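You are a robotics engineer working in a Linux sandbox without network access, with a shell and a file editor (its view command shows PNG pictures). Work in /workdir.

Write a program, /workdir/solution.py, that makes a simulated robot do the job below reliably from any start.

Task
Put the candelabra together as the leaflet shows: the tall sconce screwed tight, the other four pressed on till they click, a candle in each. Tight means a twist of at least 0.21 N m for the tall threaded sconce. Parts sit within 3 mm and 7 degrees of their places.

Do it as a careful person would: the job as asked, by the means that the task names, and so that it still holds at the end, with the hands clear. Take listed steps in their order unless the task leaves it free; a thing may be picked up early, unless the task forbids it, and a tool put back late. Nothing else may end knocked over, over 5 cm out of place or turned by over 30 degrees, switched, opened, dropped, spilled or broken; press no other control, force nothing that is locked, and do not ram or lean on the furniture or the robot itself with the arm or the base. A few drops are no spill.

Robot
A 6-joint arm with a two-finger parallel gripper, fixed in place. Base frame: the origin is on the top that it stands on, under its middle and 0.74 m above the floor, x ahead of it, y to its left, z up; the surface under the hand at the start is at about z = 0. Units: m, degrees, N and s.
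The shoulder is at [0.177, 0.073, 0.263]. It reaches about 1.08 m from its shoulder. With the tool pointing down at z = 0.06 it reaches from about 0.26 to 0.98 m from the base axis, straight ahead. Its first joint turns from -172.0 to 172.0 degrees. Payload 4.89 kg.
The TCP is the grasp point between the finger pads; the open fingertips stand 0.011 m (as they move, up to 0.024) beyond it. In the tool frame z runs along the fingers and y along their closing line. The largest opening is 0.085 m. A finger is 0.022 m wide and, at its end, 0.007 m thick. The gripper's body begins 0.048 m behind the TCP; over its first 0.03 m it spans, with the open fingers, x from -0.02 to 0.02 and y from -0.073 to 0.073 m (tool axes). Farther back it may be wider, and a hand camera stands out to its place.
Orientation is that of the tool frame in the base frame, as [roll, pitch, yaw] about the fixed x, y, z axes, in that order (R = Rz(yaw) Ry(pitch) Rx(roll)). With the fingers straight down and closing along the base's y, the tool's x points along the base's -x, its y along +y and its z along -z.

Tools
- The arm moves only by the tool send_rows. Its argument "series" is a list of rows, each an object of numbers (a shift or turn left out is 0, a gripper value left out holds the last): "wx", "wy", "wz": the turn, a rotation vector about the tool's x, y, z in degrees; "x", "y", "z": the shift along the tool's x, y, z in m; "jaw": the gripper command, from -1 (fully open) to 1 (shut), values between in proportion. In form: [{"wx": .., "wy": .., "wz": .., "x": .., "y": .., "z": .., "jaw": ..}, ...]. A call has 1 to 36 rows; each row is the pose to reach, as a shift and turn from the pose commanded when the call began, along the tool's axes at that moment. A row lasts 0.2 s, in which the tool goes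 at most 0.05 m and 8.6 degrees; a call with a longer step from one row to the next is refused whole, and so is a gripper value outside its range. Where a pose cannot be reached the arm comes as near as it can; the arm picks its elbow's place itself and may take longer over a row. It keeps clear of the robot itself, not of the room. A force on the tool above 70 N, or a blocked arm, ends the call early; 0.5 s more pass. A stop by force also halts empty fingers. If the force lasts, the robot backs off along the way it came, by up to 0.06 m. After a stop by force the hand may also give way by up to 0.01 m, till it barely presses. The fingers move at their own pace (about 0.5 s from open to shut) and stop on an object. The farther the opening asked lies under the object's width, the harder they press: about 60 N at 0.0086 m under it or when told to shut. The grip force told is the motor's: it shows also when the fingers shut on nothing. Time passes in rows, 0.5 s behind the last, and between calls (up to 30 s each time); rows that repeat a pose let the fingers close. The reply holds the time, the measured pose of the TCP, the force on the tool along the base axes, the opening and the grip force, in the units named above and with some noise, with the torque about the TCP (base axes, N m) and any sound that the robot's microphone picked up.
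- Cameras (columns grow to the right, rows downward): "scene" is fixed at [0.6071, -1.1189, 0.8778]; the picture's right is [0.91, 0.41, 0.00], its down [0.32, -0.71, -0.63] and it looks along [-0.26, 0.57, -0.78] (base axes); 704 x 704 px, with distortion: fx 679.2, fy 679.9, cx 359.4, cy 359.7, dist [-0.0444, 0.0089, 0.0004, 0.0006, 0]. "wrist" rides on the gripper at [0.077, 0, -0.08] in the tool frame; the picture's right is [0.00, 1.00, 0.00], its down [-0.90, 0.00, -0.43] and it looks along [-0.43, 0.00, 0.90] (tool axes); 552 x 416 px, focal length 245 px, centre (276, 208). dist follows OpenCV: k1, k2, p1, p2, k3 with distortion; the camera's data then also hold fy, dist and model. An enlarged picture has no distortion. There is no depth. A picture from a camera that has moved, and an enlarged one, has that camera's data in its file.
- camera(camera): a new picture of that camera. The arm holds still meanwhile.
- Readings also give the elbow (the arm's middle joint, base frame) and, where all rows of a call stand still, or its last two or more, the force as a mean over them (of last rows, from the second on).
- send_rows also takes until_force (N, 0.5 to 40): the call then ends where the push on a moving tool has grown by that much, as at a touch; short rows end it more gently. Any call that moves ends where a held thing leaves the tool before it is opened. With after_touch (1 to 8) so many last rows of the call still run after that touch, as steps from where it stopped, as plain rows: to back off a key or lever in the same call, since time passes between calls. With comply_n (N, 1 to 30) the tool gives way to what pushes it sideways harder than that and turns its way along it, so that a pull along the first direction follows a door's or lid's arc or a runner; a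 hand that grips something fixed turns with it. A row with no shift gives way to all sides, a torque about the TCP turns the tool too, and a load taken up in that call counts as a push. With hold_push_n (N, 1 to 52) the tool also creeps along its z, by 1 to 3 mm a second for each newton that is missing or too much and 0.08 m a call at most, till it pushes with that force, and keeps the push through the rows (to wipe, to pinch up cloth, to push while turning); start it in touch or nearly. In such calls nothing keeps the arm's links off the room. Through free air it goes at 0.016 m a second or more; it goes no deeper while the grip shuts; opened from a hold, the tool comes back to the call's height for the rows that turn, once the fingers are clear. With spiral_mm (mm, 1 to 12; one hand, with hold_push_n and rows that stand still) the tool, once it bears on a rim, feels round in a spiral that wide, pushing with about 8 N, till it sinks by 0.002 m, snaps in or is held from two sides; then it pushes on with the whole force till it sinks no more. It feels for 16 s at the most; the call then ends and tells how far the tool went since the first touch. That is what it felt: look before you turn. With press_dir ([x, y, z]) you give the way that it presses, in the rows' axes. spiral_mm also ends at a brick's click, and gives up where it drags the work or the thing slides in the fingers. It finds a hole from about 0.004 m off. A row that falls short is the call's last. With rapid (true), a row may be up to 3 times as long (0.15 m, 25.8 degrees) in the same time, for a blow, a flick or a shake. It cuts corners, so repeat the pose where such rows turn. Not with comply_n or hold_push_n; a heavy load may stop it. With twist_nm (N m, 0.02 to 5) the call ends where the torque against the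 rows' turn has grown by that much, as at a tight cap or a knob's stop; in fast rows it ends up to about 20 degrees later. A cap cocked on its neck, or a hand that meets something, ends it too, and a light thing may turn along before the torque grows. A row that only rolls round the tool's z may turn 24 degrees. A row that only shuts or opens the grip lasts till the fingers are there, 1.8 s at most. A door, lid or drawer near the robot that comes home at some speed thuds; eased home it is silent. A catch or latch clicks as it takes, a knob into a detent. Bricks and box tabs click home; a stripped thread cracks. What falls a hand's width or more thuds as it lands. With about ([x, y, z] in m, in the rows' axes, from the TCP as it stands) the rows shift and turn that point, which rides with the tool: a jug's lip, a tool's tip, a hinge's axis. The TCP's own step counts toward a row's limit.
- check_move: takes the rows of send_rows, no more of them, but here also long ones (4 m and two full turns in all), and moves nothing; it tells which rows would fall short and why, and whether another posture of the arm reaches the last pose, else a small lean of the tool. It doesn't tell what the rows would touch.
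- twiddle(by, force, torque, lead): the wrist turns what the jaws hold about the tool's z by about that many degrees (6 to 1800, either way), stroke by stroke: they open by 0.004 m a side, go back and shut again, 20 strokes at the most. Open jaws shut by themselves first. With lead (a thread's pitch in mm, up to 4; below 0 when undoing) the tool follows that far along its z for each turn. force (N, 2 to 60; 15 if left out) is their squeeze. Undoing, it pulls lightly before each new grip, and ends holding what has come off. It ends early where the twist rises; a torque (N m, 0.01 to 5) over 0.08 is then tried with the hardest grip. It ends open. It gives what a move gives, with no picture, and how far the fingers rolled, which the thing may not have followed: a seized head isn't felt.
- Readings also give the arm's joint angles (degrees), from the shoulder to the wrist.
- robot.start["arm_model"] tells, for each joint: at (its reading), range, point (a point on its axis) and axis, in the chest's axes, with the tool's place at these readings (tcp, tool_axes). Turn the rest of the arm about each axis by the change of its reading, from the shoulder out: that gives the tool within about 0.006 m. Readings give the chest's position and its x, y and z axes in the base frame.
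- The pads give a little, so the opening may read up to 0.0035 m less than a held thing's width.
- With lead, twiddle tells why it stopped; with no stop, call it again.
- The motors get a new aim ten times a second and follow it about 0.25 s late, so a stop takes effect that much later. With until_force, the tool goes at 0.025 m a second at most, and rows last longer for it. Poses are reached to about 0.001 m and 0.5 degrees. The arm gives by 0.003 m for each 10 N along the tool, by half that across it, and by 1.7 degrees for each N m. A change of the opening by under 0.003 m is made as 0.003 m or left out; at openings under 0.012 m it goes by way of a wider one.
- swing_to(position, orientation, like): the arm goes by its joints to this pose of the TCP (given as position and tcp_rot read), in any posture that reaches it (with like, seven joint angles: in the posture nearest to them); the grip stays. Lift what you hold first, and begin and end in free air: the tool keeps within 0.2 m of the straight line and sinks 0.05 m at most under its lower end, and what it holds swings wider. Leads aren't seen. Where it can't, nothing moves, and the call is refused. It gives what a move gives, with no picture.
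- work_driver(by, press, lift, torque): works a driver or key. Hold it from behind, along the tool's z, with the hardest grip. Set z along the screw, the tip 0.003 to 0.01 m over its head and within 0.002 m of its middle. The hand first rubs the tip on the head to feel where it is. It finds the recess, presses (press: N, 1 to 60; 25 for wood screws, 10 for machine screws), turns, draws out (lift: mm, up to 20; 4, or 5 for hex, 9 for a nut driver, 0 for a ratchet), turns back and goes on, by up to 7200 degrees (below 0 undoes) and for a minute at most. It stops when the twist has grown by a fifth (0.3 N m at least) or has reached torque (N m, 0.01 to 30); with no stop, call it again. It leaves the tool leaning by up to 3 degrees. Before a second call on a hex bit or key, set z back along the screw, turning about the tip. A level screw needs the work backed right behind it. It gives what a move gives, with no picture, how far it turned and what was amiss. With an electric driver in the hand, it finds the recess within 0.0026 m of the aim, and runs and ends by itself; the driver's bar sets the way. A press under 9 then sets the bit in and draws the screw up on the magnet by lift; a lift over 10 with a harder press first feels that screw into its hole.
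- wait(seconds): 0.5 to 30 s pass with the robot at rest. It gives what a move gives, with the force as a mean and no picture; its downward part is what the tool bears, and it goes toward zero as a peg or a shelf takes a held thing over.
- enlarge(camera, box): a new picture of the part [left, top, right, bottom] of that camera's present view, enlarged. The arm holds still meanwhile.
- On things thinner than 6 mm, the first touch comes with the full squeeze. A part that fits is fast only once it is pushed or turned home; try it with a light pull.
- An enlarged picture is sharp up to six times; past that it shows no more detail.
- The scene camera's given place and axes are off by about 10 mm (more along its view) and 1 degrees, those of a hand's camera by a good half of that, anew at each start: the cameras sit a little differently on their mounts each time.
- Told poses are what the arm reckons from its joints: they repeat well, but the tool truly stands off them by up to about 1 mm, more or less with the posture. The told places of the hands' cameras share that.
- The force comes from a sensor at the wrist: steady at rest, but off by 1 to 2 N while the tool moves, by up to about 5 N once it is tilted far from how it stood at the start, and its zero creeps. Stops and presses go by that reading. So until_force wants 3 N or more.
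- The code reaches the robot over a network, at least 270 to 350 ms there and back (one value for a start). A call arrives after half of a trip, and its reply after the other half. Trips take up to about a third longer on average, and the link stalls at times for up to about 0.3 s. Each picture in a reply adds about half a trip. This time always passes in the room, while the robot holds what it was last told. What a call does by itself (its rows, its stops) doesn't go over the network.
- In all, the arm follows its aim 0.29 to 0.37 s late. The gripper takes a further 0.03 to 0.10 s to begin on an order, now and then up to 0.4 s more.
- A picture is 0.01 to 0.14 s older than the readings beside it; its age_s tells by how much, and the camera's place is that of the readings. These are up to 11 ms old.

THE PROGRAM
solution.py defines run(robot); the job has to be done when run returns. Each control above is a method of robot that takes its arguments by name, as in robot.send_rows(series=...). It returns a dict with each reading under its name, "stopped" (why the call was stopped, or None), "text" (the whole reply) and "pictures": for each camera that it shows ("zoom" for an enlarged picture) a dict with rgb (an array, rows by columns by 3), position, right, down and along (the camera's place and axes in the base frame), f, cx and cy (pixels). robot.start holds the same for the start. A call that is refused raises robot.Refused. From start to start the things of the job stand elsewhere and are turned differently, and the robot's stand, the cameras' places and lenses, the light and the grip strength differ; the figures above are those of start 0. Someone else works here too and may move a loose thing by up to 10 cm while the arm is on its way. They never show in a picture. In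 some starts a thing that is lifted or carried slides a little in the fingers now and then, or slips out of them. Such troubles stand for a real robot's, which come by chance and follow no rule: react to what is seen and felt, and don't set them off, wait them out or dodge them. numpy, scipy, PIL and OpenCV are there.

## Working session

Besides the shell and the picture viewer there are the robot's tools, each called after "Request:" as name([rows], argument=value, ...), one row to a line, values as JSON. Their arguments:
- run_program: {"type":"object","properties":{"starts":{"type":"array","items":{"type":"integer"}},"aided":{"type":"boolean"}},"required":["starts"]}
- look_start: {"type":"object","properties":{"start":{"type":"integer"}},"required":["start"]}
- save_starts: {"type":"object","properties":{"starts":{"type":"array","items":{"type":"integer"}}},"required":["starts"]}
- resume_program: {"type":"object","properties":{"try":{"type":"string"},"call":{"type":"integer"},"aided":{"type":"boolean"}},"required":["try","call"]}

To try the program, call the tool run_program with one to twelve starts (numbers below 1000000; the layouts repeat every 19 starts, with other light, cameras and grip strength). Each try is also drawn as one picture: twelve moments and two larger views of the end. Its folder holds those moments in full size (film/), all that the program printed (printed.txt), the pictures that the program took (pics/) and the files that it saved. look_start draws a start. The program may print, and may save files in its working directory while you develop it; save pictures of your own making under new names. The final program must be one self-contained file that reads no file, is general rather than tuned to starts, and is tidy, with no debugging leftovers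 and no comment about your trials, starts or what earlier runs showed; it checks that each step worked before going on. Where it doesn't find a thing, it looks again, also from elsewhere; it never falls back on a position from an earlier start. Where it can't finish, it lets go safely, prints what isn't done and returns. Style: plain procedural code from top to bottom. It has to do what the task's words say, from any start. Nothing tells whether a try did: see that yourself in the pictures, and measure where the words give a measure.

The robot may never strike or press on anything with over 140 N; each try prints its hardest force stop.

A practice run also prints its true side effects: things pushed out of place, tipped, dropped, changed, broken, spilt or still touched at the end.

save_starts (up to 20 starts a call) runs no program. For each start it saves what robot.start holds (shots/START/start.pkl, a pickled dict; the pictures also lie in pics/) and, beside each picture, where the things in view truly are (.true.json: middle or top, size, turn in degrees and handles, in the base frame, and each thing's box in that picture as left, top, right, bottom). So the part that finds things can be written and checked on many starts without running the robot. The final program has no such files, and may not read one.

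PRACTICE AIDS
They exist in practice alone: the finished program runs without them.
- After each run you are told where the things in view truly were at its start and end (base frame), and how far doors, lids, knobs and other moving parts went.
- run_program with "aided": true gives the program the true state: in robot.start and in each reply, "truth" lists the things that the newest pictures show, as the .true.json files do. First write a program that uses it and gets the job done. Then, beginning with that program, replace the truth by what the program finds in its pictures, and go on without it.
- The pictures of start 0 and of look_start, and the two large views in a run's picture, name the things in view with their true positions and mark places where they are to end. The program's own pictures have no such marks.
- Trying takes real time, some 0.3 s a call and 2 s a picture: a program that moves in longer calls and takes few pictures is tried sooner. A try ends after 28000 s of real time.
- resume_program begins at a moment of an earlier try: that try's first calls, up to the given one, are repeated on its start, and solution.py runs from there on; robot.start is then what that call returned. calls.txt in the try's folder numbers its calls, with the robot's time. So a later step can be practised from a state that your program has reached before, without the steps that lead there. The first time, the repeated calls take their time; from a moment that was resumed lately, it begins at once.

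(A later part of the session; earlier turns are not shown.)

```bash
cd /workdir && ls -la . src tmp && cat src/a_geometry.py
```

```text
.:
total 60
drwxr-xr-x  8 agent agent  4096 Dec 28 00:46 .
drwxr-xr-x 22 root  root   4096 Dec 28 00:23 ..
drwxr-xr-x  2 agent agent  4096 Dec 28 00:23 pics
drwxr-xr-x 40 agent agent  4096 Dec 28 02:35 runs
drwxr-xr-x 21 agent agent  4096 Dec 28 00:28 shots
-rw-r--r--  1 agent agent 26335 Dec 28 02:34 solution.py
drwxr-xr-x  2 agent agent  4096 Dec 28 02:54 src
drwxr-xr-x  3 agent agent  4096 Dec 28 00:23 start0
drwxr-xr-x  2 agent agent  4096 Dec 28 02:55 tmp

src:
total 52
drwxr-xr-x 2 agent agent  4096 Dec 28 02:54 .
drwxr-xr-x 8 agent agent  4096 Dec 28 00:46 ..
-rw-r--r-- 1 agent agent  8846 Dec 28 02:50 a_geometry.py
-rw-r--r-- 1 agent agent 11127 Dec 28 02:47 b_arm.py
-rw-r--r-- 1 agent agent  3452 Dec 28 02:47 c_vision.py
-rw-r--r-- 1 agent agent  5522 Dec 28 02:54 d_measure.py
-rw-r--r-- 1 agent agent  7160 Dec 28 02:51 e_find.py

tmp:
total 21100
drwxr-xr-x 2 agent agent    4096 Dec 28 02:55 .
drwxr-xr-x 8 agent agent    4096 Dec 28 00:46 ..
-rw-r--r-- 1 agent agent 4095422 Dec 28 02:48 cols.pkl
-rw-r--r-- 1 agent agent    4892 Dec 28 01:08 core0.py
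-rw-r--r-- 1 agent agent    3072 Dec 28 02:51 dev.py
-rw-r--r-- 1 agent agent    1296 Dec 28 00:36 e1.py
-rw-r--r-- 1 agent agent    2241 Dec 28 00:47 e2.py
-rw-r--r-- 1 agent agent    1021 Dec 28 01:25 e2h.py
-rw-r--r-- 1 agent agent    1665 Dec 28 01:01 e3.py
-rw-r--r-- 1 agent agent    1175 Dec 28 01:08 e4.py
-rw-r--r-- 1 agent agent    1844 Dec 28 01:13 e5.py
-rw-r--r-- 1 agent agent     625 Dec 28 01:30 e6.py
-rw-r--r-- 1 agent agent    1343 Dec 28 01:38 e7.py
-rw-r--r-- 1 agent agent    1668 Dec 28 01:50 e8.py
-rw-r--r-- 1 agent agent    1196 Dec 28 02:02 e9.py
-rw-r--r-- 1 agent agent 3218811 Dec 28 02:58 g.png
-rw-r--r-- 1 agent agent 1474753 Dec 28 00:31 g2.png
-rw-r--r-- 1 agent agent    2923 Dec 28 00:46 geo.py
-rw-r--r-- 1 agent agent    4148 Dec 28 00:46 geo1.pkl
-rw-r--r-- 1 agent agent    4293 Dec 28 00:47 geo2.pkl
-rw-r--r-- 1 agent agent    1921 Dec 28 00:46 geo2.py
-rw-r--r-- 1 agent agent    3191 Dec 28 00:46 geofit.py
-rw-r--r-- 1 agent agent    1096 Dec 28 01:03 gr.py
-rw-r--r-- 1 agent agent     500 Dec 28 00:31 grid.py
-rw-r--r-- 1 agent agent   36107 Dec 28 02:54 lib.py
-rw-r--r-- 1 agent agent 2653766 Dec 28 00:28 m0.png
-rw-r--r-- 1 agent agent 2730746 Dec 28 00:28 m1.png
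-rw-r--r-- 1 agent agent 2613159 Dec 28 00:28 m2.png
-rw-r--r-- 1 agent agent 2712247 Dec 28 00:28 m3.png
-rw-r--r-- 1 agent agent 1874738 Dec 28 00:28 m4.png
-rw-r--r-- 1 agent agent      45 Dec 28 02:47 mk.sh
-rw-r--r-- 1 agent agent     651 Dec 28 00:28 mont.py
-rw-r--r-- 1 agent agent    6278 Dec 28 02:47 mounts.pkl
-rw-r--r-- 1 agent agent     207 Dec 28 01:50 pr.sh
-rw-r--r-- 1 agent agent     701 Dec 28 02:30 show.py
-rw-r--r-- 1 agent agent     974 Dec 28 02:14 t1.py
-rw-r--r-- 1 agent agent     780 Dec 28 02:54 t10.py
-rw-r--r-- 1 agent agent    1350 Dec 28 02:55 t11.py
-rw-r--r-- 1 agent agent     352 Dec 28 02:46 t2.py
-rw-r--r-- 1 agent agent     916 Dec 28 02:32 t3.py
-rw-r--r-- 1 agent agent     735 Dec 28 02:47 t4.py
-rw-r--r-- 1 agent agent     462 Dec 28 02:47 t5.py
-rw-r--r-- 1 agent agent    1849 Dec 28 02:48 t6.py
-rw-r--r-- 1 agent agent    1130 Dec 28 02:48 t7.py
-rw-r--r-- 1 agent agent    1430 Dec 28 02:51 t8.py
-rw-r--r-- 1 agent agent     236 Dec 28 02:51 t9.py
-rw-r--r-- 1 agent agent     911 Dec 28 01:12 tri.py
-rw-r--r-- 1 agent agent    4234 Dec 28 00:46 vis0.py
-rw-r--r-- 1 agent agent    2589 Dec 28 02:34 x_collect.py
"""Put the candelabra together: foot, long arm, bead, short arm, tall sconce, drip sconces, candles.

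Parts are found by colour and measured by fitting their shapes to the edges in the wrist camera's
pictures. Every move is checked against a model of what stands on the table. Poses are 4 x 4
matrices in the base frame; a part's z runs up its axis from the middle of its underside.
"""
from types import SimpleNamespace as Record

import cv2
import numpy as np
from scipy.spatial.transform import Rotation

MM = 0.001
UP = np.array([0.0, 0.0, 1.0])


# ---------------------------------------------------------------- poses

def pose(position=(0, 0, 0), rotvec=(0, 0, 0)):
    """A pose, or a stack of poses, from positions and rotation vectors in radians."""
    position, rotvec = np.broadcast_arrays(np.array(position, float), np.array(rotvec, float))
    T = np.zeros(position.shape[:-1] + (4, 4))
    T[..., :3, :3] = Rotation.from_rotvec(rotvec.copy()).as_matrix()
    T[..., :3, 3] = position
    T[..., 3, 3] = 1
    return T


def shift(x=0.0, y=0.0, z=0.0):
    return pose(np.stack(np.broadcast_arrays(x, y, z), -1))


def turn(axis, degrees):
    return pose(rotvec=np.multiply.outer(np.radians(degrees), np.eye(3)['xyz'.index(axis)]))


def inverse(T):
    return np.linalg.inv(T)


def apply(T, points):
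    return points @ np.swapaxes(T[..., :3, :3], -1, -2) + T[..., None, :3, 3]


def rotvec_of(T):
    return Rotation.from_matrix(T[..., :3, :3]).as_rotvec()


def norm(vectors):
    return np.linalg.norm(vectors, axis=-1)


def dot(a, b):
    return np.sum(a * b, -1)


def angle_between(a, b):
    return np.degrees(np.arctan2(norm(np.cross(a, b)), dot(a, b)))


def grid(*ranges):
    """Every combination of the given values, as one flat array per range."""
    return [values.ravel() for values in np.meshgrid(*ranges, indexing='ij')]


# ---------------------------------------------------------------- shapes (sizes in mm)

def lathe(profile, x=0.0, sides=32):
    """Rings of a turned body; the profile (radius, height) runs up its outside."""
    a = np.arange(sides) * 2 * np.pi / sides
    grow = 2 / (1 + np.cos(np.pi / sides))
    return MM * np.array([np.c_[x + grow * r * np.cos(a), grow * r * np.sin(a), np.full(sides, z)]
                          for r, z in profile])


def prism(profile, x=0.0, y=0.0):
    """Rings of a square-cornered body; the profile is (half length, half width, height)."""
    return MM * np.array([[[x + a, y + b, z], [x - a, y + b, z], [x - a, y - b, z], [x + a, y - b, z]]
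                          for a, b, z in profile])


def cuboid(a, b, low, high, x=0.0, y=0.0):
    return prism([(0, 0, low), (a, b, low), (a, b, high), (0, 0, high)], x, y)


def make_mesh(*bodies):
    """Faces of the bodies, and their edges with the two faces that meet there."""
    quads, ends, faces, flat = [], [], [], []
    for rings in bodies:
        after = np.roll(rings, -1, 1)
        q = np.stack([rings[:-1], after[:-1], after[1:], rings[1:]], 2)
        ids = sum(map(len, quads)) + np.arange(q.shape[0] * q.shape[1]).reshape(q.shape[:2])
        quads.append(q.reshape(-1, 4, 3))
        flat.append(np.full(ids.size, 0.99 if rings.shape[1] == 4 else 0.5))
        for axis, corner in ((0, 1), (1, 3)):
            ends.append(q[:, :, [0, corner]].reshape(-1, 2, 3))
            faces.append(np.c_[ids.ravel(), np.roll(ids, 1, axis).ravel()])
    quads, ends, faces, flat = map(np.concatenate, (quads, ends, faces, flat))
    normals = np.cross(quads[:, 2] - quads[:, 0], quads[:, 3] - quads[:, 1])
    normals /= norm(normals)[:, None] + 1e-15
    real = norm(ends[:, 0] - ends[:, 1]) > 1e-6
    ends, faces = ends[real], faces[real]
    corners = quads[:, 0]
    middle = (corners.min(0) + corners.max(0)) / 2
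    return Record(quads=quads, normals=normals, ends=ends, faces=faces, corners=corners, middle=middle,
                  radius=norm(corners - middle).max(), round=bodies[0].shape[1] > 4,
                  bands=[rings[k:k + 2].reshape(-1, 3) for rings in bodies for k in range(len(rings) - 1)],
                  sharp=dot(normals[faces[:, 0]], normals[faces[:, 1]]) < flat[faces[:, 0]])


def rod(radius, low, high, x=0.0, y=0.0):
    """A solid for collision checks: middle, half sizes and the rounding of its upright edges."""
    return MM * np.array([x, y, (low + high) / 2, radius, radius, (high - low) / 2, radius])


def box(a, b, low, high, x=0.0, y=0.0):
    return MM * np.array([x, y, (low + high) / 2, a, b, (high - low) / 2, 0])


def solid_distance(solid, points):
    q = np.abs(points - solid[:3]) - solid[3:6]
    x, y = q[..., 0] + solid[6], q[..., 1] + solid[6]
    side = np.hypot(np.maximum(x, 0), np.maximum(y, 0)) + np.minimum(np.maximum(x, y), 0) - solid[6]
    return np.hypot(np.maximum(side, 0), np.maximum(q[..., 2], 0)) + np.minimum(np.maximum(side, q[..., 2]), 0)


def solid_points(solid, spacing):
    """Points spread over the surface of a solid."""
    points = np.column_stack(grid(*[np.linspace(-1, 1, int(np.ceil(2 * h / spacing)) + 1) for h in solid[3:6]]))
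    points = points[np.abs(points).max(1) == 1]
    if solid[6]:
        points[:, :2] *= (np.abs(points[:, :2]).max(1) / (norm(points[:, :2]) + 1e-9))[:, None]
    return solid[:3] + points * solid[3:6]


def cross_arm(name, half, pin):
    bar = prism([(6.35, 6.35, 0), (half, 12, 0), (half, 12, 10), (6.35, 6.35, 10), (6.35, 6.35, 0)])
    pins = [lathe([(0, 10), (2.8, 10), (2.8, 17), (0, 17)], x, 12) for x in (pin, -pin)]
    return Record(name=name, count=1, colour='iron', mesh=make_mesh(bar, *pins), pin=pin * MM,
                  solids=[box(half, 12, 0, 10), rod(3, 10, 17, pin), rod(3, 10, 17, -pin)],
                  width=24 * MM, band=(0, 10 * MM), rests=(0,), lift=12 * MM)


# For each part: the width and the band of heights where it is gripped, the tilts at which it rests
# on a flat top, and how far it must rise straight up to come free.
FOOT = Record(
    name='foot', count=1, colour='iron', width=12 * MM, band=(60 * MM, 100 * MM), rests=(0,), lift=15 * MM,
    mesh=make_mesh(lathe([(0, 0), (75, 0), (75, 7.6), (45, 11), (22.5, 16.5), (11.3, 27.5), (16.9, 41.7),
                          (11.6, 49.6), (18, 52.7), (18, 56), (0, 56)], sides=48),
                   prism([(0, 0, 56), (6, 6, 56), (6, 6, 104), (3.5, 3.5, 108), (0, 0, 108)]),
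                   lathe([(0, 108), (4, 108), (4, 119), (3, 120), (0, 120)], sides=16)),
    solids=[rod(75, 0, 10), rod(45, 10, 17), rod(19, 17, 56), box(6, 6, 56, 120)])
LONG_ARM = cross_arm('long arm', 122, 110)
SHORT_ARM = cross_arm('short arm', 88, 76)
BEAD = Record(
    name='bead', count=1, colour='oak', width=37.5 * MM, band=(6 * MM, 26 * MM), rests=(0, 90), lift=12 * MM,
    mesh=make_mesh(lathe([(9.9, 0), (13, 0), (17.9, 8), (19.1, 16), (17.9, 24), (13, 32), (9.9, 32), (9.9, 0)])),
    solids=[rod(19.1, 0, 32)])
TALL_SCONCE = Record(
    name='tall sconce', count=1, colour='brass', width=28.2 * MM, band=(14 * MM, 42 * MM), rests=(0, 90, 180),
    lift=12 * MM,
    mesh=make_mesh(lathe([(0, 12), (5, 12), (5, 0), (11.6, 0), (11.6, 4), (14.15, 8), (14.15, 42), (11.5, 42),
                          (11.5, 21), (0, 21)])),
    solids=[rod(14.2, 0, 42)])
DRIP_SCONCE = Record(
    name='drip sconce', count=4, colour='brass', width=27.5 * MM, band=(14 * MM, 33 * MM),
    rests=(0, 47, 115, 180), lift=15 * MM,
    mesh=make_mesh(lathe([(0, 0), (11, 0), (11, 6.7), (22.8, 12), (22.8, 13), (13.6, 11), (13.6, 33), (11.85, 33),
                          (11.85, 12), (0, 12)])),
    solids=[rod(11, 0, 7), rod(23, 7, 13), rod(13.7, 13, 33)])
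CANDLE = Record(
    name='candle', count=5, colour='wax', width=20.8 * MM, band=(66 * MM, 95 * MM), rests=(0, 90), lift=35 * MM,
    mesh=make_mesh(lathe([(0, 0), (10.4, 0), (10.4, 95), (8, 100.5), (3, 104), (0, 104)])),
    solids=[rod(10.4, 0, 110)])
PARTS = (FOOT, LONG_ARM, SHORT_ARM, CANDLE, DRIP_SCONCE, TALL_SCONCE, BEAD)

# The felt board with its candle rack (at its +x end) and pegs, the leaflet, and the robot's own stand.
BOARD = Record(
    name='board', colour='felt', rests=(0,), mesh=make_mesh(cuboid(400, 125, 0, 9), cuboid(85, 55, 9, 35, 275, -52.5)),
    solids=[box(400, 125, 0, 9), box(86, 56, 9, 35, 275, -52.5)]
    + [rod(3, 9, 16, x, y) for x, y in ((-285, -10), (-165, -85), (-245, -85), (-325, -85))])
LEAFLET = Record(
    name='leaflet', colour='paper', rests=(0,),
    mesh=make_mesh(np.concatenate([prism([(0, 0, 0), (210, 1, 0)], 0, -95), prism([(210, 1, 265), (0, 0, 265)], 0, 38)])),
    solids=[box(212, 98 - 8.4 * k, 33.5 * k, 33.5 * (k + 1), 0, 8.4 * k) for k in range(8)])
STAND = Record(
    name='stand', mesh=make_mesh(cuboid(150, 160, 68, 102, 5, -59), lathe([(0, 102), (80, 102), (80, 330), (0, 330)], 60)),
    solids=[box(150, 160, 66, 103, 5, -59), rod(80, 103, 330, 60), rod(28, 103, 1200, -88, -168)])
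```

```bash
cd /workdir && cat src/b_arm.py
```

```text
# ---------------------------------------------------------------- the arm and the hand

SHOULDER = np.array([0.06, 0.0, 0.263])
UPPER_ARM, FOREARM, ARM_OFFSET, WRIST_LINK, HAND_LENGTH = 0.425, 0.3922, 0.1333, 0.1, 0.242
JOINT_LOW = np.radians([-166, -90, 3, -60, 22, -170])
JOINT_HIGH = np.radians([166, 108, 157, 265, 158, 170])
JOINT_SPARE = np.radians([2, 2, 12, 2, 2, 3])
OPEN = 0.085
CAMERA = shift(0.077, 0, -0.0795) @ turn('y', -25.48) @ turn('z', 90)


def joints_for(T):
    """The six joint angles for tool poses, elbow up; not a number where a pose is out of reach."""
    along, across = T[..., :3, 2], T[..., :3, 0]
    wrist = T[..., :3, 3] - HAND_LENGTH * along - SHOULDER
    with np.errstate(invalid='ignore', divide='ignore'):
        pan = np.arctan2(wrist[..., 1], wrist[..., 0]) - np.arcsin(ARM_OFFSET / norm(wrist[..., :2]))
        ahead = np.stack([np.cos(pan), np.sin(pan), 0 * pan], -1)
        side = np.cross(UP, ahead)
        link = np.cross(side, along)
        link /= norm(link)[..., None]
        end = wrist + WRIST_LINK * link
        x, z = dot(end, ahead), end[..., 2]
        elbow = np.arccos((x * x + z * z - UPPER_ARM ** 2 - FOREARM ** 2) / (2 * UPPER_ARM * FOREARM))
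        lift = np.arctan2(x, z) - np.arctan2(FOREARM * np.sin(elbow), UPPER_ARM + FOREARM * np.cos(elbow))
        pitch = lift + elbow - np.arctan2(link[..., 2], -dot(link, ahead))
        roll = np.arctan2(dot(np.cross(link, across), along), dot(link, across))
        return np.stack([pan, lift, elbow, pitch, np.arccos(dot(side, along)), roll], -1)


def in_reach(q, spare=JOINT_SPARE):
    return ((q > JOINT_LOW + spare) & (q < JOINT_HIGH - spare)).all(-1)


def arm_frames(q):
    """Frames at the shoulder, the elbow, the two wrist joints and the TCP."""
    q = np.degrees(np.moveaxis(q, -1, 0))
    shoulder = pose(SHOULDER) @ turn('z', q[0]) @ turn('y', q[1])
    elbow = shoulder @ shift(z=UPPER_ARM) @ turn('y', q[2])
    first = elbow @ shift(z=FOREARM) @ turn('y', -q[3])
    second = first @ shift(WRIST_LINK, ARM_OFFSET) @ turn('x', 90 - q[4])
    return shoulder, elbow, first, second, second @ turn('z', -q[5]) @ turn('y', 180) @ shift(z=HAND_LENGTH)


def link_points(q):
    """Points along the middles of the upper arm, the forearm and the wrist."""
    shoulder, elbow, first, second, _ = arm_frames(q)
    return np.concatenate([
        apply(shoulder, np.linspace([0, 0.138, 0.2], [0, 0.138, UPPER_ARM], 6)),
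        apply(elbow, np.linspace([0, 0, 0], [0, 0, FOREARM], 10)),
        apply(first, np.linspace([0, 0, 0], [0, ARM_OFFSET, 0], 4)),
        apply(second, np.linspace([-WRIST_LINK, 0, 0], [0, 0, 0], 3)),
        apply(second, np.linspace([0, 0, 0], [0, 0, -0.07], 3))], -2)


def fingertip(width):
    """How far the fingertips stand beyond the TCP."""
    return MM * np.interp(width / MM, [12, 25, 40, 60, 85], [25.1, 25.0, 23.6, 19.8, 11.5])


def finger_solids(width):
    y, tip = width / MM / 2, fingertip(width) / MM
    return [solid for s in (1, -1) for solid in (box(11, 3.7, tip - 37.5, tip, 0, s * (y + 3.7)),
                                                 box(11, 3.3, tip - 45, tip - 7, 0, s * (y + 10.7)),
                                                 box(19, 15, tip - 62, tip - 37, 0, s * (y + 15)))]


BODY_SOLIDS = [box(20, 72, -95, -48), rod(42, -170, -82), box(16, 17, -122, -83, -40), box(16, 17, -116, -80, 81)]
BODY_POINTS = np.concatenate([solid_points(solid, 16 * MM) for solid in BODY_SOLIDS])


def hand_points(width):
    """Points on the hand in the tool frame, and the gap that each should keep beyond the least."""
    fingers = np.concatenate([solid_points(solid, spacing * MM)
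                              for solid, spacing in zip(finger_solids(width), (6, 8, 12) * 2)])
    points = np.concatenate([fingers, BODY_POINTS])
    return points, np.interp(fingertip(width) - points[:, 2], [0.03, 0.07], [0, 0.005])


def distance_to(things, points, cap=0.06):
    """Distance from points to the table and the given things, up to a cap."""
    gap = np.minimum(points[..., 2], cap)
    flat, least = points.reshape(-1, 3), gap.reshape(-1)
    for thing in things:
        local = (flat - thing.T[:3, 3]) @ thing.T[:3, :3]
        solids = np.array(thing.kind.solids)
        low, high = (solids[:, :3] - solids[:, 3:6]).min(0) - cap, (solids[:, :3] + solids[:, 3:6]).max(0) + cap
        near = np.flatnonzero(((local > low) & (local < high)).all(1))
        for solid in solids if len(near) else ():
            least[near] = np.minimum(least[near], solid_distance(solid, local[near]))
    return gap


def load_points(kind):
    return np.concatenate([solid_points(solid, 14 * MM) for solid in kind.solids])


def clearance(things, poses, width, load=None):
    """For each tool pose the least gap from hand, arm and load (points in the tool frame) to the things."""
    q = joints_for(poses)
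    good = in_reach(q, 0)
    gap = np.full(len(poses), -1.0)
    if good.any():
        points, extra = hand_points(width)
        if load is not None:
            points, extra = np.concatenate([points, load]), np.r_[extra, np.zeros(len(load))]
        links = link_points(q[good])
        body = apply(poses[good], BODY_POINTS[::5])
        gap[good] = np.min([(distance_to(things, apply(poses[good], points)) - extra).min(1),
                            distance_to(things, links, 0.12).min(1) - 0.06,
                            norm(body[:, :, None] - links[:, None, :16]).min((1, 2)) - 0.06], 0)
    return gap


# ---------------------------------------------------------------- moving

def tool_pose(job):
    return pose(job.reading['position'], Rotation.from_euler('xyz', job.reading['tcp_rot'], degrees=True).as_rotvec())


def obstacles(job, *besides):
    return [thing for thing in job.things if not any(thing is other for other in (job.held, *besides))]


def held_points(job):
    return apply(job.grasp, load_points(job.held.kind)) if job.held else None


def take_reading(job, reading):
    """Keep the newest reading, and notice when a held part has left the fingers."""
    job.reading = reading
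    if job.held:
        job.held.T = tool_pose(job) @ job.grasp
        if reading['width'] < job.held.kind.width - 5 * MM or 'left the' in (reading['stopped'] or ''):
            lost, job.held = job.held, None
            forget(job, lost)
            raise RuntimeError(f'the {lost.kind.name} slipped out of the fingers')
    return reading


def send(job, rows, **options):
    return take_reading(job, job.robot.send_rows(series=rows, **options))


def set_fingers(job, width):
    send(job, [{'jaw': float(np.clip(1 - 2 * width / OPEN, -1, 1))}])


def rows_for(start, poses):
    steps = inverse(start) @ poses
    return [dict(zip(('x', 'y', 'z', 'wx', 'wy', 'wz'), map(float, values)))
            for values in np.c_[steps[:, :3, 3], np.degrees(rotvec_of(steps))]]


def straight_leg(start, end, count=200):
    share = np.linspace(0, 1, count)[:, None]
    return pose(share * (end - start)[:3, 3]) @ start @ pose(rotvec=share * rotvec_of(inverse(start) @ end))


def joint_leg(start, end, count=500):
    return arm_frames(np.linspace(joints_for(start), joints_for(end), count))[-1]


def leg_rows(leg, step):
    """How many rows of at most this step (and a matching turn) it takes to reach each pose of a leg."""
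    moves = inverse(leg[:-1]) @ leg[1:]
    return np.r_[0, np.cumsum(np.maximum(norm(moves[:, :3, 3]) / step, np.degrees(norm(rotvec_of(moves))) / 7))]


def follow(job, leg, step=0.04):
    """Go along a leg, starting and stopping softly."""
    rows = leg_rows(leg, step)
    calls = int(np.ceil(rows[-1] / 24 + 1e-9))
    for call in range(calls):
        count = int(np.ceil(rows[-1] / calls)) + 2
        pace = np.minimum(np.minimum(np.arange(count), np.arange(count)[::-1]) + 1, 3)
        at = (call + np.cumsum(pace) / pace.sum()) * rows[-1] / calls
        poses = leg[np.minimum(np.searchsorted(rows, at - 1e-9), len(leg) - 1)]
        reading = send(job, rows_for(tool_pose(job), poses))
        if reading['stopped'] or norm((tool_pose(job) - poses[-1])[:3, 3]) > 0.012:
            raise RuntimeError(f"a move fell short ({reading['stopped']})")


def settle_at(job, goal, within=0.45 * MM):
    """Go straight to a pose nearby and correct until the tool reads that pose."""
    for _ in range(4):
        miss = inverse(tool_pose(job)) @ goal
        if norm(miss[:3, 3]) < within and np.degrees(norm(rotvec_of(miss))) < 0.5:
            break
        follow(job, straight_leg(tool_pose(job), goal), 0.02)


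def feel_to(job, goal, force, **options):
    """Go slowly and straight towards a pose; tell whether a touch ended the move."""
    start = tool_pose(job)
    count = int(np.clip(np.ceil(norm((goal - start)[:3, 3]) / (4 * MM)), 1, 36))
    rows = rows_for(start, straight_leg(start, goal, count + 1)[1:])
    return bool(send(job, rows, until_force=force, **options)['stopped'])


def drawn_in(T):
    """The pose, brought towards the shoulder as far as it takes to be in reach."""
    inward = np.r_[(SHOULDER - T[:3, 3])[:2], 0]
    options = pose(np.outer(np.arange(0, 0.3, 0.02), inward / norm(inward))) @ T
    return options[np.argmax(in_reach(joints_for(options), JOINT_SPARE / 2))]


def leg_is_clear(things, leg, width, load, straight):
    """A straight leg may stay as tight as its ends are; any other must soon leave them for free air."""
    rows = leg_rows(leg, 0.012)
    at = np.linspace(0, rows[-1], int(rows[-1]) + 2)
    poses = leg[np.searchsorted(rows, at - 1e-9)]
    gap = clearance(things, poses, width, load)
    if straight:
        need = min(gap[0], 0.012)
    else:
        need = np.minimum(np.minimum(gap[0] + 3 * MM * at, gap[-1] + 3 * MM * at[::-1]), 0.02)
    return (gap > np.maximum(need - 1 * MM, -0.1)).all() and np.abs(np.diff(joints_for(poses), axis=0)).max() < 1


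def find_route(job, start, goal, width, load):
    """Legs from start to goal: straight out, across by the joints as low as is clear, straight in."""
    things = obstacles(job)
    low = min(start[2, 3], goal[2, 3])
    detours = [[(0, 0, max(height - T[2, 3], 0)) for T in (start, goal)] for height in low + np.arange(0, 0.4, 0.04)]
    detours += list(np.random.default_rng(0).uniform([-0.12, -0.12, 0], [0.12, 0.12, 0.25], (40, 2, 3)))
    for out, back in detours:
        first, last = drawn_in(pose(out) @ start), drawn_in(pose(back) @ goal)
        if not in_reach(joints_for(np.array([first, last])), 0).all():
            continue
        legs = [straight_leg(start, first), joint_leg(first, last), straight_leg(goal, last)]
        if all(leg_is_clear(things, legs[k], width, load, k != 1) for k in (0, 2, 1)):
            return [leg for leg in (legs[0], legs[1], legs[2][::-1]) if leg_rows(leg, 0.04)[-1] > 0.01]
    return None


def travel(job, goal):
    """Take the tool to a pose by a clear route; tell whether there was one."""
    legs = find_route(job, tool_pose(job), goal, job.reading['width'], held_points(job))
    for leg in legs or ():
        follow(job, leg, 0.02 if job.held and job.held.kind is FOOT else 0.04)
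    return legs is not None
```

```bash
cd /workdir && cat src/c_vision.py src/d_measure.py src/e_find.py
```

```text
# ---------------------------------------------------------------- pictures

def hand_kind(width):
    solids = finger_solids(width) + BODY_SOLIDS[:1]
    bodies = [cuboid(a, b, z - c, z + c, x, y) for x, y, z, a, b, c, _ in np.array(solids) / MM]
    return Record(mesh=make_mesh(*bodies), solids=solids)


def make_view(job, picture):
    """A wrist picture with its camera's told pose and the hand as it stood."""
    tool = tool_pose(job)
    told = pose(picture['position'], rotvec_of(np.c_[picture['right'], picture['down'], picture['along']]))
    job.told_offsets.append((told - tool @ CAMERA)[:3, 3])
    told[:3, 3] -= np.median(job.told_offsets, 0)
    return Record(rgb=picture['rgb'], told=told, hand=Record(kind=hand_kind(job.reading['width']), T=tool),
                  f=picture['f'], centre=np.array([picture['cx'], picture['cy']]) - 0.5,
                  smooth=cv2.GaussianBlur(picture['rgb'].astype(np.float32), (0, 0), 0.9))


def project(view, camera, points):
    local = apply(inverse(camera), points)
    return local[..., :2] / np.maximum(local[..., 2:], 0.005) * view.f + view.centre


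def photograph(job, target, radius):
    """An enlarged wrist picture of a ball round the target."""
    lens = job.robot.start['pictures']['wrist']
    height, width = lens['rgb'].shape[:2]
    x, y, z = apply(inverse(tool_pose(job) @ CAMERA @ job.mount), target)[0]
    half = np.array([width / height, 1]) * np.clip(lens['f'] * radius * norm([x, y, z]) / z ** 2, height / 12, height / 2)
    middle = np.clip([lens['cx'] + lens['f'] * x / z, lens['cy'] + lens['f'] * y / z], half, [width, height] - half)
    reply = job.robot.enlarge(camera='wrist', box=[int(round(edge)) for edge in (*(middle - half), *(middle + half))])
    return make_view(job, reply['pictures']['zoom'])


def look_at(job, target, radius, distance=None, unlike=(), tilts=(0, -15, 15, -30, 30, -45, 45)):
    """Bring the camera to where it sees a ball round the target, from another side than the given views."""
    distance = distance or max(0.19, radius / 0.36)
    off_axis = np.clip(np.radians(30) - np.arctan(radius / distance), np.radians(8), np.radians(20))
    aim = CAMERA[:3, 3] + distance * np.array([-np.sin(off_axis), 0, np.cos(off_axis)])
    yaw, tilt, extra = grid(np.arange(0, 360, 20), tilts, (0, 0.05, 0.12))
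    poses = pose(target) @ turn('z', yaw) @ turn('y', 180 + tilt) @ pose(-aim) @ shift(z=-extra)
    eyes, q = (poses @ CAMERA)[:, :3, 3], joints_for(poses)
    cost = np.abs(q - joints_for(tool_pose(job))) @ [1, 1, 1, 0.6, 0.6, 0.3] + np.abs(tilt) / 20 + 20 * extra
    for view in unlike:
        cost += np.maximum(0, 32 - angle_between(eyes - target, view.told[:3, 3] - target)) / 4
    others = [thing for thing in obstacles(job) if distance_to([thing], target[None] + UP * 1e-6)[0] > 0.4 * min(radius, 0.02)
              or thing.kind in (STAND, LEAFLET)]
    sight = target + (eyes - target)[:, None] * np.linspace(0.1, 0.9, 30)[:, None]
    cost += 150 * np.maximum(0, min(radius, 0.03) - distance_to(others, sight).min(1))
    cost[~in_reach(q)] = np.inf
    order = np.argsort(cost)[:np.isfinite(cost).sum()]
    for batch in np.array_split(order, len(order) // 20 + 1):
        clear = clearance(obstacles(job), poses[batch], job.reading['width'], held_points(job)) > 0.022
        for k in batch[clear][:3]:
            if travel(job, poses[k]):
                return photograph(job, target, radius)
    return None


# ---------------------------------------------------------------- measuring

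def middle_of(thing):
    return apply(thing.T, thing.kind.mesh.middle)[0]


def hidden(mesh, eye, points):
    """Which points the mesh hides from the eye, all in the mesh's frame."""
    rays, centre = points - eye, mesh.middle - eye
    near = norm(np.cross(rays, centre)) < mesh.radius * norm(rays)
    if near.any():
        quads = mesh.quads - eye
        offset = dot(quads[:, 0], mesh.normals)
        front, rays = offset < 0, rays[near]
        hit = (rays @ mesh.normals[front].T) * (1 - 0.6 * MM / norm(rays))[:, None] < offset[front]
        for k in range(4):
            hit &= rays @ np.cross(quads[front, k], quads[front, (k + 1) % 4]).T <= 1e-12
        near[near] = hit.any(1)
    return near


def in_picture(view, pixels, border=0):
    return ((pixels > border) & (pixels < np.array(view.rgb.shape[1::-1]) - 1 - border)).all(-1)


def outline(view, camera, mesh, T, blockers):
    """Points on a mesh's edges in sight, their pixels, the edges' directions, and the share in sight."""
    eye = camera[:3, 3]
    local_eye = apply(inverse(T), eye)[0]
    front = (dot(local_eye - mesh.quads[:, 0], mesh.normals) > 0)[mesh.faces]
    ends = apply(T, mesh.ends[(front[:, 0] != front[:, 1]) | (front[:, 0] & mesh.sharp)])
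    steps = np.diff(project(view, camera, ends), axis=1)[:, 0]
    run = np.r_[0, np.cumsum(norm(steps) + 1e-9)]
    at = np.interp(np.arange(0.5, run[-1], max(4, run[-1] / 1000)), run, np.arange(len(run)))
    k = at.astype(int)
    points = ends[k, 0] + (at - k)[:, None] * (ends[k, 1] - ends[k, 0])
    pixels = project(view, camera, points)
    own = ~hidden(mesh, local_eye, apply(inverse(T), points))
    seen = own & in_picture(view, pixels, 4)
    for other in [view.hand, *blockers]:
        into = inverse(other.T)
        seen[seen] = ~hidden(other.kind.mesh, apply(into, eye)[0], apply(into, points[seen]))
    along = steps[k[seen]]
    return points[seen], pixels[seen], along / norm(along)[:, None], seen.sum() / max(own.sum(), 1)


def edges_across(view, pixels, along, reach):
    """Where the picture has edges on lines across an outline, and how distinct they are."""
    across, t = along[:, ::-1] * [1, -1], np.arange(-reach - 2, reach + 3.0)
    profile = 0
    for side in (-2, 0, 2):
        at = ((pixels + side * along)[:, None] + t[:, None] * across[:, None]).astype(np.float32)
        profile += cv2.remap(view.smooth, at, None, cv2.INTER_LINEAR, borderMode=cv2.BORDER_REPLICATE) / 3
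    slope = norm((profile[:, 2:] - profile[:, :-2]) / (profile.mean(1, keepdims=True) + 25))
    left, middle, right = slope[:, :-2], slope[:, 1:-1], slope[:, 2:]
    peak = (middle > left) & (middle >= right)
    offsets = t[2:-2] + peak * 0.5 * (left - right) / np.minimum(left - 2 * middle + right, -1e-9)
    return across, offsets, peak * middle ** 2 / (middle ** 2 + 0.1 ** 2)


def fit(job, thing, views, doubt, scales=(2, 1, 0.5, 0.3), others=None, mount_doubt=1e-9):
    """Fit a thing's pose (and perhaps the camera's mount) to the edges in the views.

    The doubt is the spread of the present pose: sideways and in height (mm), in tilt and in heading
    (degrees). Edges are sought at each of the scales (mm) in turn. The answer holds the new pose, the
    share of its outline that lies on edges, and the share that is in sight.
    """
    others = [other for other in job.things if other is not thing] if others is None else others
    spread = np.repeat([*np.multiply(doubt[:2], MM), *np.radians(doubt[2:]), mount_doubt, 2 * mount_doubt],
                       [2, 1, 2, 1, 3, 3])
    middle, state = middle_of(thing), np.zeros(12)
    T, mount, match, sight = thing.T, job.mount, [[0.0]], []
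    for scale in scales:
        terms, sight = [], []
        for view in views:
            camera = view.told @ mount
            points, pixels, along, share = outline(view, camera, thing.kind.mesh, T, others)
            sight.append(share)
            if len(points) < 8:
                continue
            seen, lever = apply(inverse(camera), points), points - middle - state[:3]
            zoom = view.f / seen[:, 2:]
            reach = int(np.clip(3 * scale * MM * np.median(zoom), 4, 60))
            across, offsets, strength = edges_across(view, pixels, along, reach)
            pull = np.c_[across, -dot(across, seen[:, :2]) / seen[:, 2]] * zoom
            push = pull @ camera[:3, :3].T
            slopes = np.c_[push, np.cross(lever, push), -pull, -np.cross(seen, pull)]
            terms.append((slopes, offsets + (slopes @ state)[:, None], strength, np.maximum(scale * MM * zoom, 0.8)))
        for _ in range(5 if terms else 0):
            normal, wanted, match = np.diag(spread ** -2.0), np.zeros(12), []
            for slopes, offsets, strength, width in terms:
                odds = strength * np.exp(-0.5 * ((offsets - (slopes @ state)[:, None]) / width) ** 2)
                weight = 0.1 / (odds.sum(1) + 0.15) / width[:, 0] ** 2
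                normal += slopes.T @ (slopes * (weight * odds.sum(1))[:, None])
                wanted += slopes.T @ (weight * dot(odds, offsets))
                match.append(odds.max(1))
            state = np.linalg.solve(normal, wanted)
        T = pose(middle + state[:3], state[3:6]) @ pose(-middle) @ thing.T
        mount = job.mount @ pose(state[6:9], state[9:])
    return Record(kind=thing.kind, T=T, mount=mount, match=np.concatenate(match).mean(), sight=np.mean(sight), n=len(np.concatenate(match)))


# ---------------------------------------------------------------- finding

FELT = np.array([120.0, 136.0, 153.0])


def colour_masks(job, view):
    """Which pixels show which material, once the picture is balanced on the felt."""
    rgb = view.smooth * job.balance
    red, yellow = np.moveaxis(-np.diff(np.log(rgb + 4)), 2, 0)
    grey, light = (np.abs(red - 0.045) < 0.1) & (np.abs(yellow - 0.055) < 0.115), rgb.max(2) > 140
    brass = (red > -0.06) & (yellow > 1.5 * red + 0.22)
    wax = (red > 0.55) & (yellow < red - 0.3)
    timber = ~brass & ~wax & (yellow > 0.2) & (yellow > 0.9 * red)
    felt, oak = (red < -0.055) & (yellow < -0.04), timber & (red > 0.275)
    return {'felt': felt, 'iron': grey & ~light, 'paper': grey & light, 'brass': brass, 'wax': wax, 'oak': oak,
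            'bare': felt | timber & ~oak}


def cast(eye, points, height):
    """Where the lines from the eye through the points meet a level plane."""
    rays = points - eye
    return eye + rays * (height - eye[2]) / np.minimum(rays[..., 2:], -1e-6)


def paint(shape, outlines):
    canvas = np.zeros(shape, np.uint8)
    for pixels in outlines:
        cv2.fillConvexPoly(canvas, cv2.convexHull(np.int32(8 * np.clip(pixels, -20000, 20000))), 1, cv2.LINE_8, 3)
    return canvas


def silhouette(job, view, thing, bands=None):
    camera = view.told @ job.mount
    bands = [apply(thing.T, band) for band in bands or thing.kind.mesh.bands]
    return paint(view.rgb.shape[:2], [project(view, camera, band) for band in bands
                                      if ((band - camera[:3, 3]) @ camera[:3, 2] > 0.01).any()])


def covered(job, view, *besides):
    """The pixels taken up by the hand and the known things, the flat of the board aside."""
    return np.max([silhouette(job, view, thing, thing.kind.mesh.bands[3:] if thing.kind is BOARD else None)
                   for thing in [view.hand, *job.things] if not any(thing is other for other in besides)], 0)


def top_under(job, points):
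    """The height of the table, the felt or the rack under the points."""
    height = np.zeros(points.shape[:-1])
    for board in things_of(job, BOARD):
        local = (points - board.T[:3, 3]) @ board.T[:3, :3]
        for solid in BOARD.solids[:2]:
            height = np.where((np.abs(local - solid[:3]) < solid[3:6])[..., :2].all(-1), solid[2] + solid[5], height)
    return height


def things_of(job, kind):
    return [thing for thing in job.things if thing.kind is kind]


def rest_poses(kind, tilt, headings):
    """Poses of a kind at rest on a level top, its middle over the origin."""
    T = turn('y', tilt) @ pose(-kind.mesh.middle)
    return turn('z', headings) @ shift(z=-apply(T, kind.mesh.corners)[:, 2].min()) @ T


def guesses(job, view, kind, evidence, near):
    """For each way to rest, the pose near a point's line of sight whose outline best takes in the evidence.

    Poses that have a heading come twice, since the outline may be much the same turned end for end.
    """
    camera = view.told @ job.mount
    eye, mesh = camera[:3, 3], kind.mesh
    cell = max(1.2 * MM, mesh.radius / 50)
    half = int(1.5 * mesh.radius / cell) + 4
    wide = half + int(mesh.radius / cell)
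    x, y = np.meshgrid(*[np.arange(-wide, wide + 1) * cell] * 2)
    best = []
    for tilt in kind.rests:
        step = 360 if mesh.round and tilt % 180 == 0 else min(15, np.degrees(0.012 / mesh.radius))
        headings = np.arange(0, 360, step)
        rests = rest_poses(kind, tilt, headings)
        rise = apply(rests[0], mesh.middle)[0, 2]
        centre = cast(eye, near, rise + top_under(job, cast(eye, near, rise)))
        pixels = project(view, camera, centre + np.dstack([x, y, 0 * x])).astype(np.float32)
        chart = cv2.remap(evidence, pixels, None, cv2.INTER_LINEAR)
        found = []
        for T in pose(centre - rise * UP) @ rests:
            shadows = [(cast(eye, apply(T, band), centre[2]) - centre)[:, :2] / cell + half for band in mesh.bands]
            inside = paint((2 * half + 1,) * 2, shadows)
            around = cv2.dilate(inside, np.ones((7, 7), np.uint8)) - inside
            scores = (cv2.matchTemplate(chart, np.float32(inside / inside.sum()), cv2.TM_CCORR)
                      - cv2.matchTemplate(np.maximum(chart, 0), np.float32(around / around.sum()), cv2.TM_CCORR))
            _, score, _, cells = cv2.minMaxLoc(scores)
            moved = centre + np.r_[(np.array(cells) + half - wide) * cell, 0]
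            moved = cast(eye, moved, rise + top_under(job, moved))
            found.append(Record(kind=kind, T=pose(moved - centre) @ T, score=score))
        scores = np.array([guess.score for guess in found])
        about = np.cos(np.radians(headings - headings[scores.argmax()])) < 0
        best += [found[k] for k in {scores.argmax(), np.where(about, scores, scores - 9).argmax()}]
    return best


def identify(job, views, masks, kinds, near, unknown, others):
    """The thing of one of these kinds that best explains the views near a point, or None."""
    evidence = np.select([unknown > 0, masks[kinds[0].colour], masks['bare']], [0, 1, -1]).astype(np.float32)
    found = [guess for kind in kinds for guess in guesses(job, views[-1], kind, evidence, near)]
    top, fits = max(guess.score for guess in found), []
    for guess in found:
        if guess.score > max(0.3, top - 0.2):
            size = max(1, guess.kind.mesh.radius / 0.08)
            doubt = (4 * size, 3, 6, 8) if guess.kind in PARTS else (30, 1, 0.1, 3)
            fits.append(fit(job, guess, views, doubt, size * np.array([3, 1.5, 0.8, 0.5]), others))
            fits[-1].score = guess.score
    if DEBUG: DEBUG(views[-1], near, fits)
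    best = max(fits, key=lambda found: found.match + found.score, default=None)
    return best if best and best.match > 0.42 else None


def discover(job, view, masks, kinds):
    """Add to the model the things of these kinds, all of one colour, that the view shows anew."""
    camera = view.told @ job.mount
    per_metre = view.f * -camera[2, 2] / camera[2, 3]
    margin = cv2.getStructuringElement(cv2.MORPH_ELLIPSE, (2 * int(0.003 * per_metre) + 3,) * 2)
    unknown = cv2.dilate(covered(job, view), margin)
    left = np.uint8(masks[kinds[0].colour]) & (1 - unknown)
    for _ in range(12):
        _, depth, _, seed = cv2.minMaxLoc(cv2.distanceTransform(np.pad(left, 1), cv2.DIST_L2, 3)[1:-1, 1:-1])
        if depth < 0.003 * per_metre:
            break
        near = apply(camera, np.r_[(seed - view.centre) / view.f, 1])[0]
        if in_work_area(job, cast(camera[:3, 3], near, 0)):
            found = identify(job, [view], masks, kinds, near, unknown, job.things)
            if found and found.sight > 0.75:
                job.things.append(Record(kind=found.kind, T=found.T, parent=None))
            if found:
                unknown |= cv2.dilate(silhouette(job, view, found), margin)
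        left &= 1 - unknown
        cv2.circle(left, seed, int(2 * depth + 0.01 * per_metre), 0, -1)


def in_work_area(job, point):
    return norm((point - SHOULDER)[:2]) < 1.25 and all(norm((point - board.T[:3, 3])[:2]) < 0.75 for board in things_of(job, BOARD))

DEBUG = None
```

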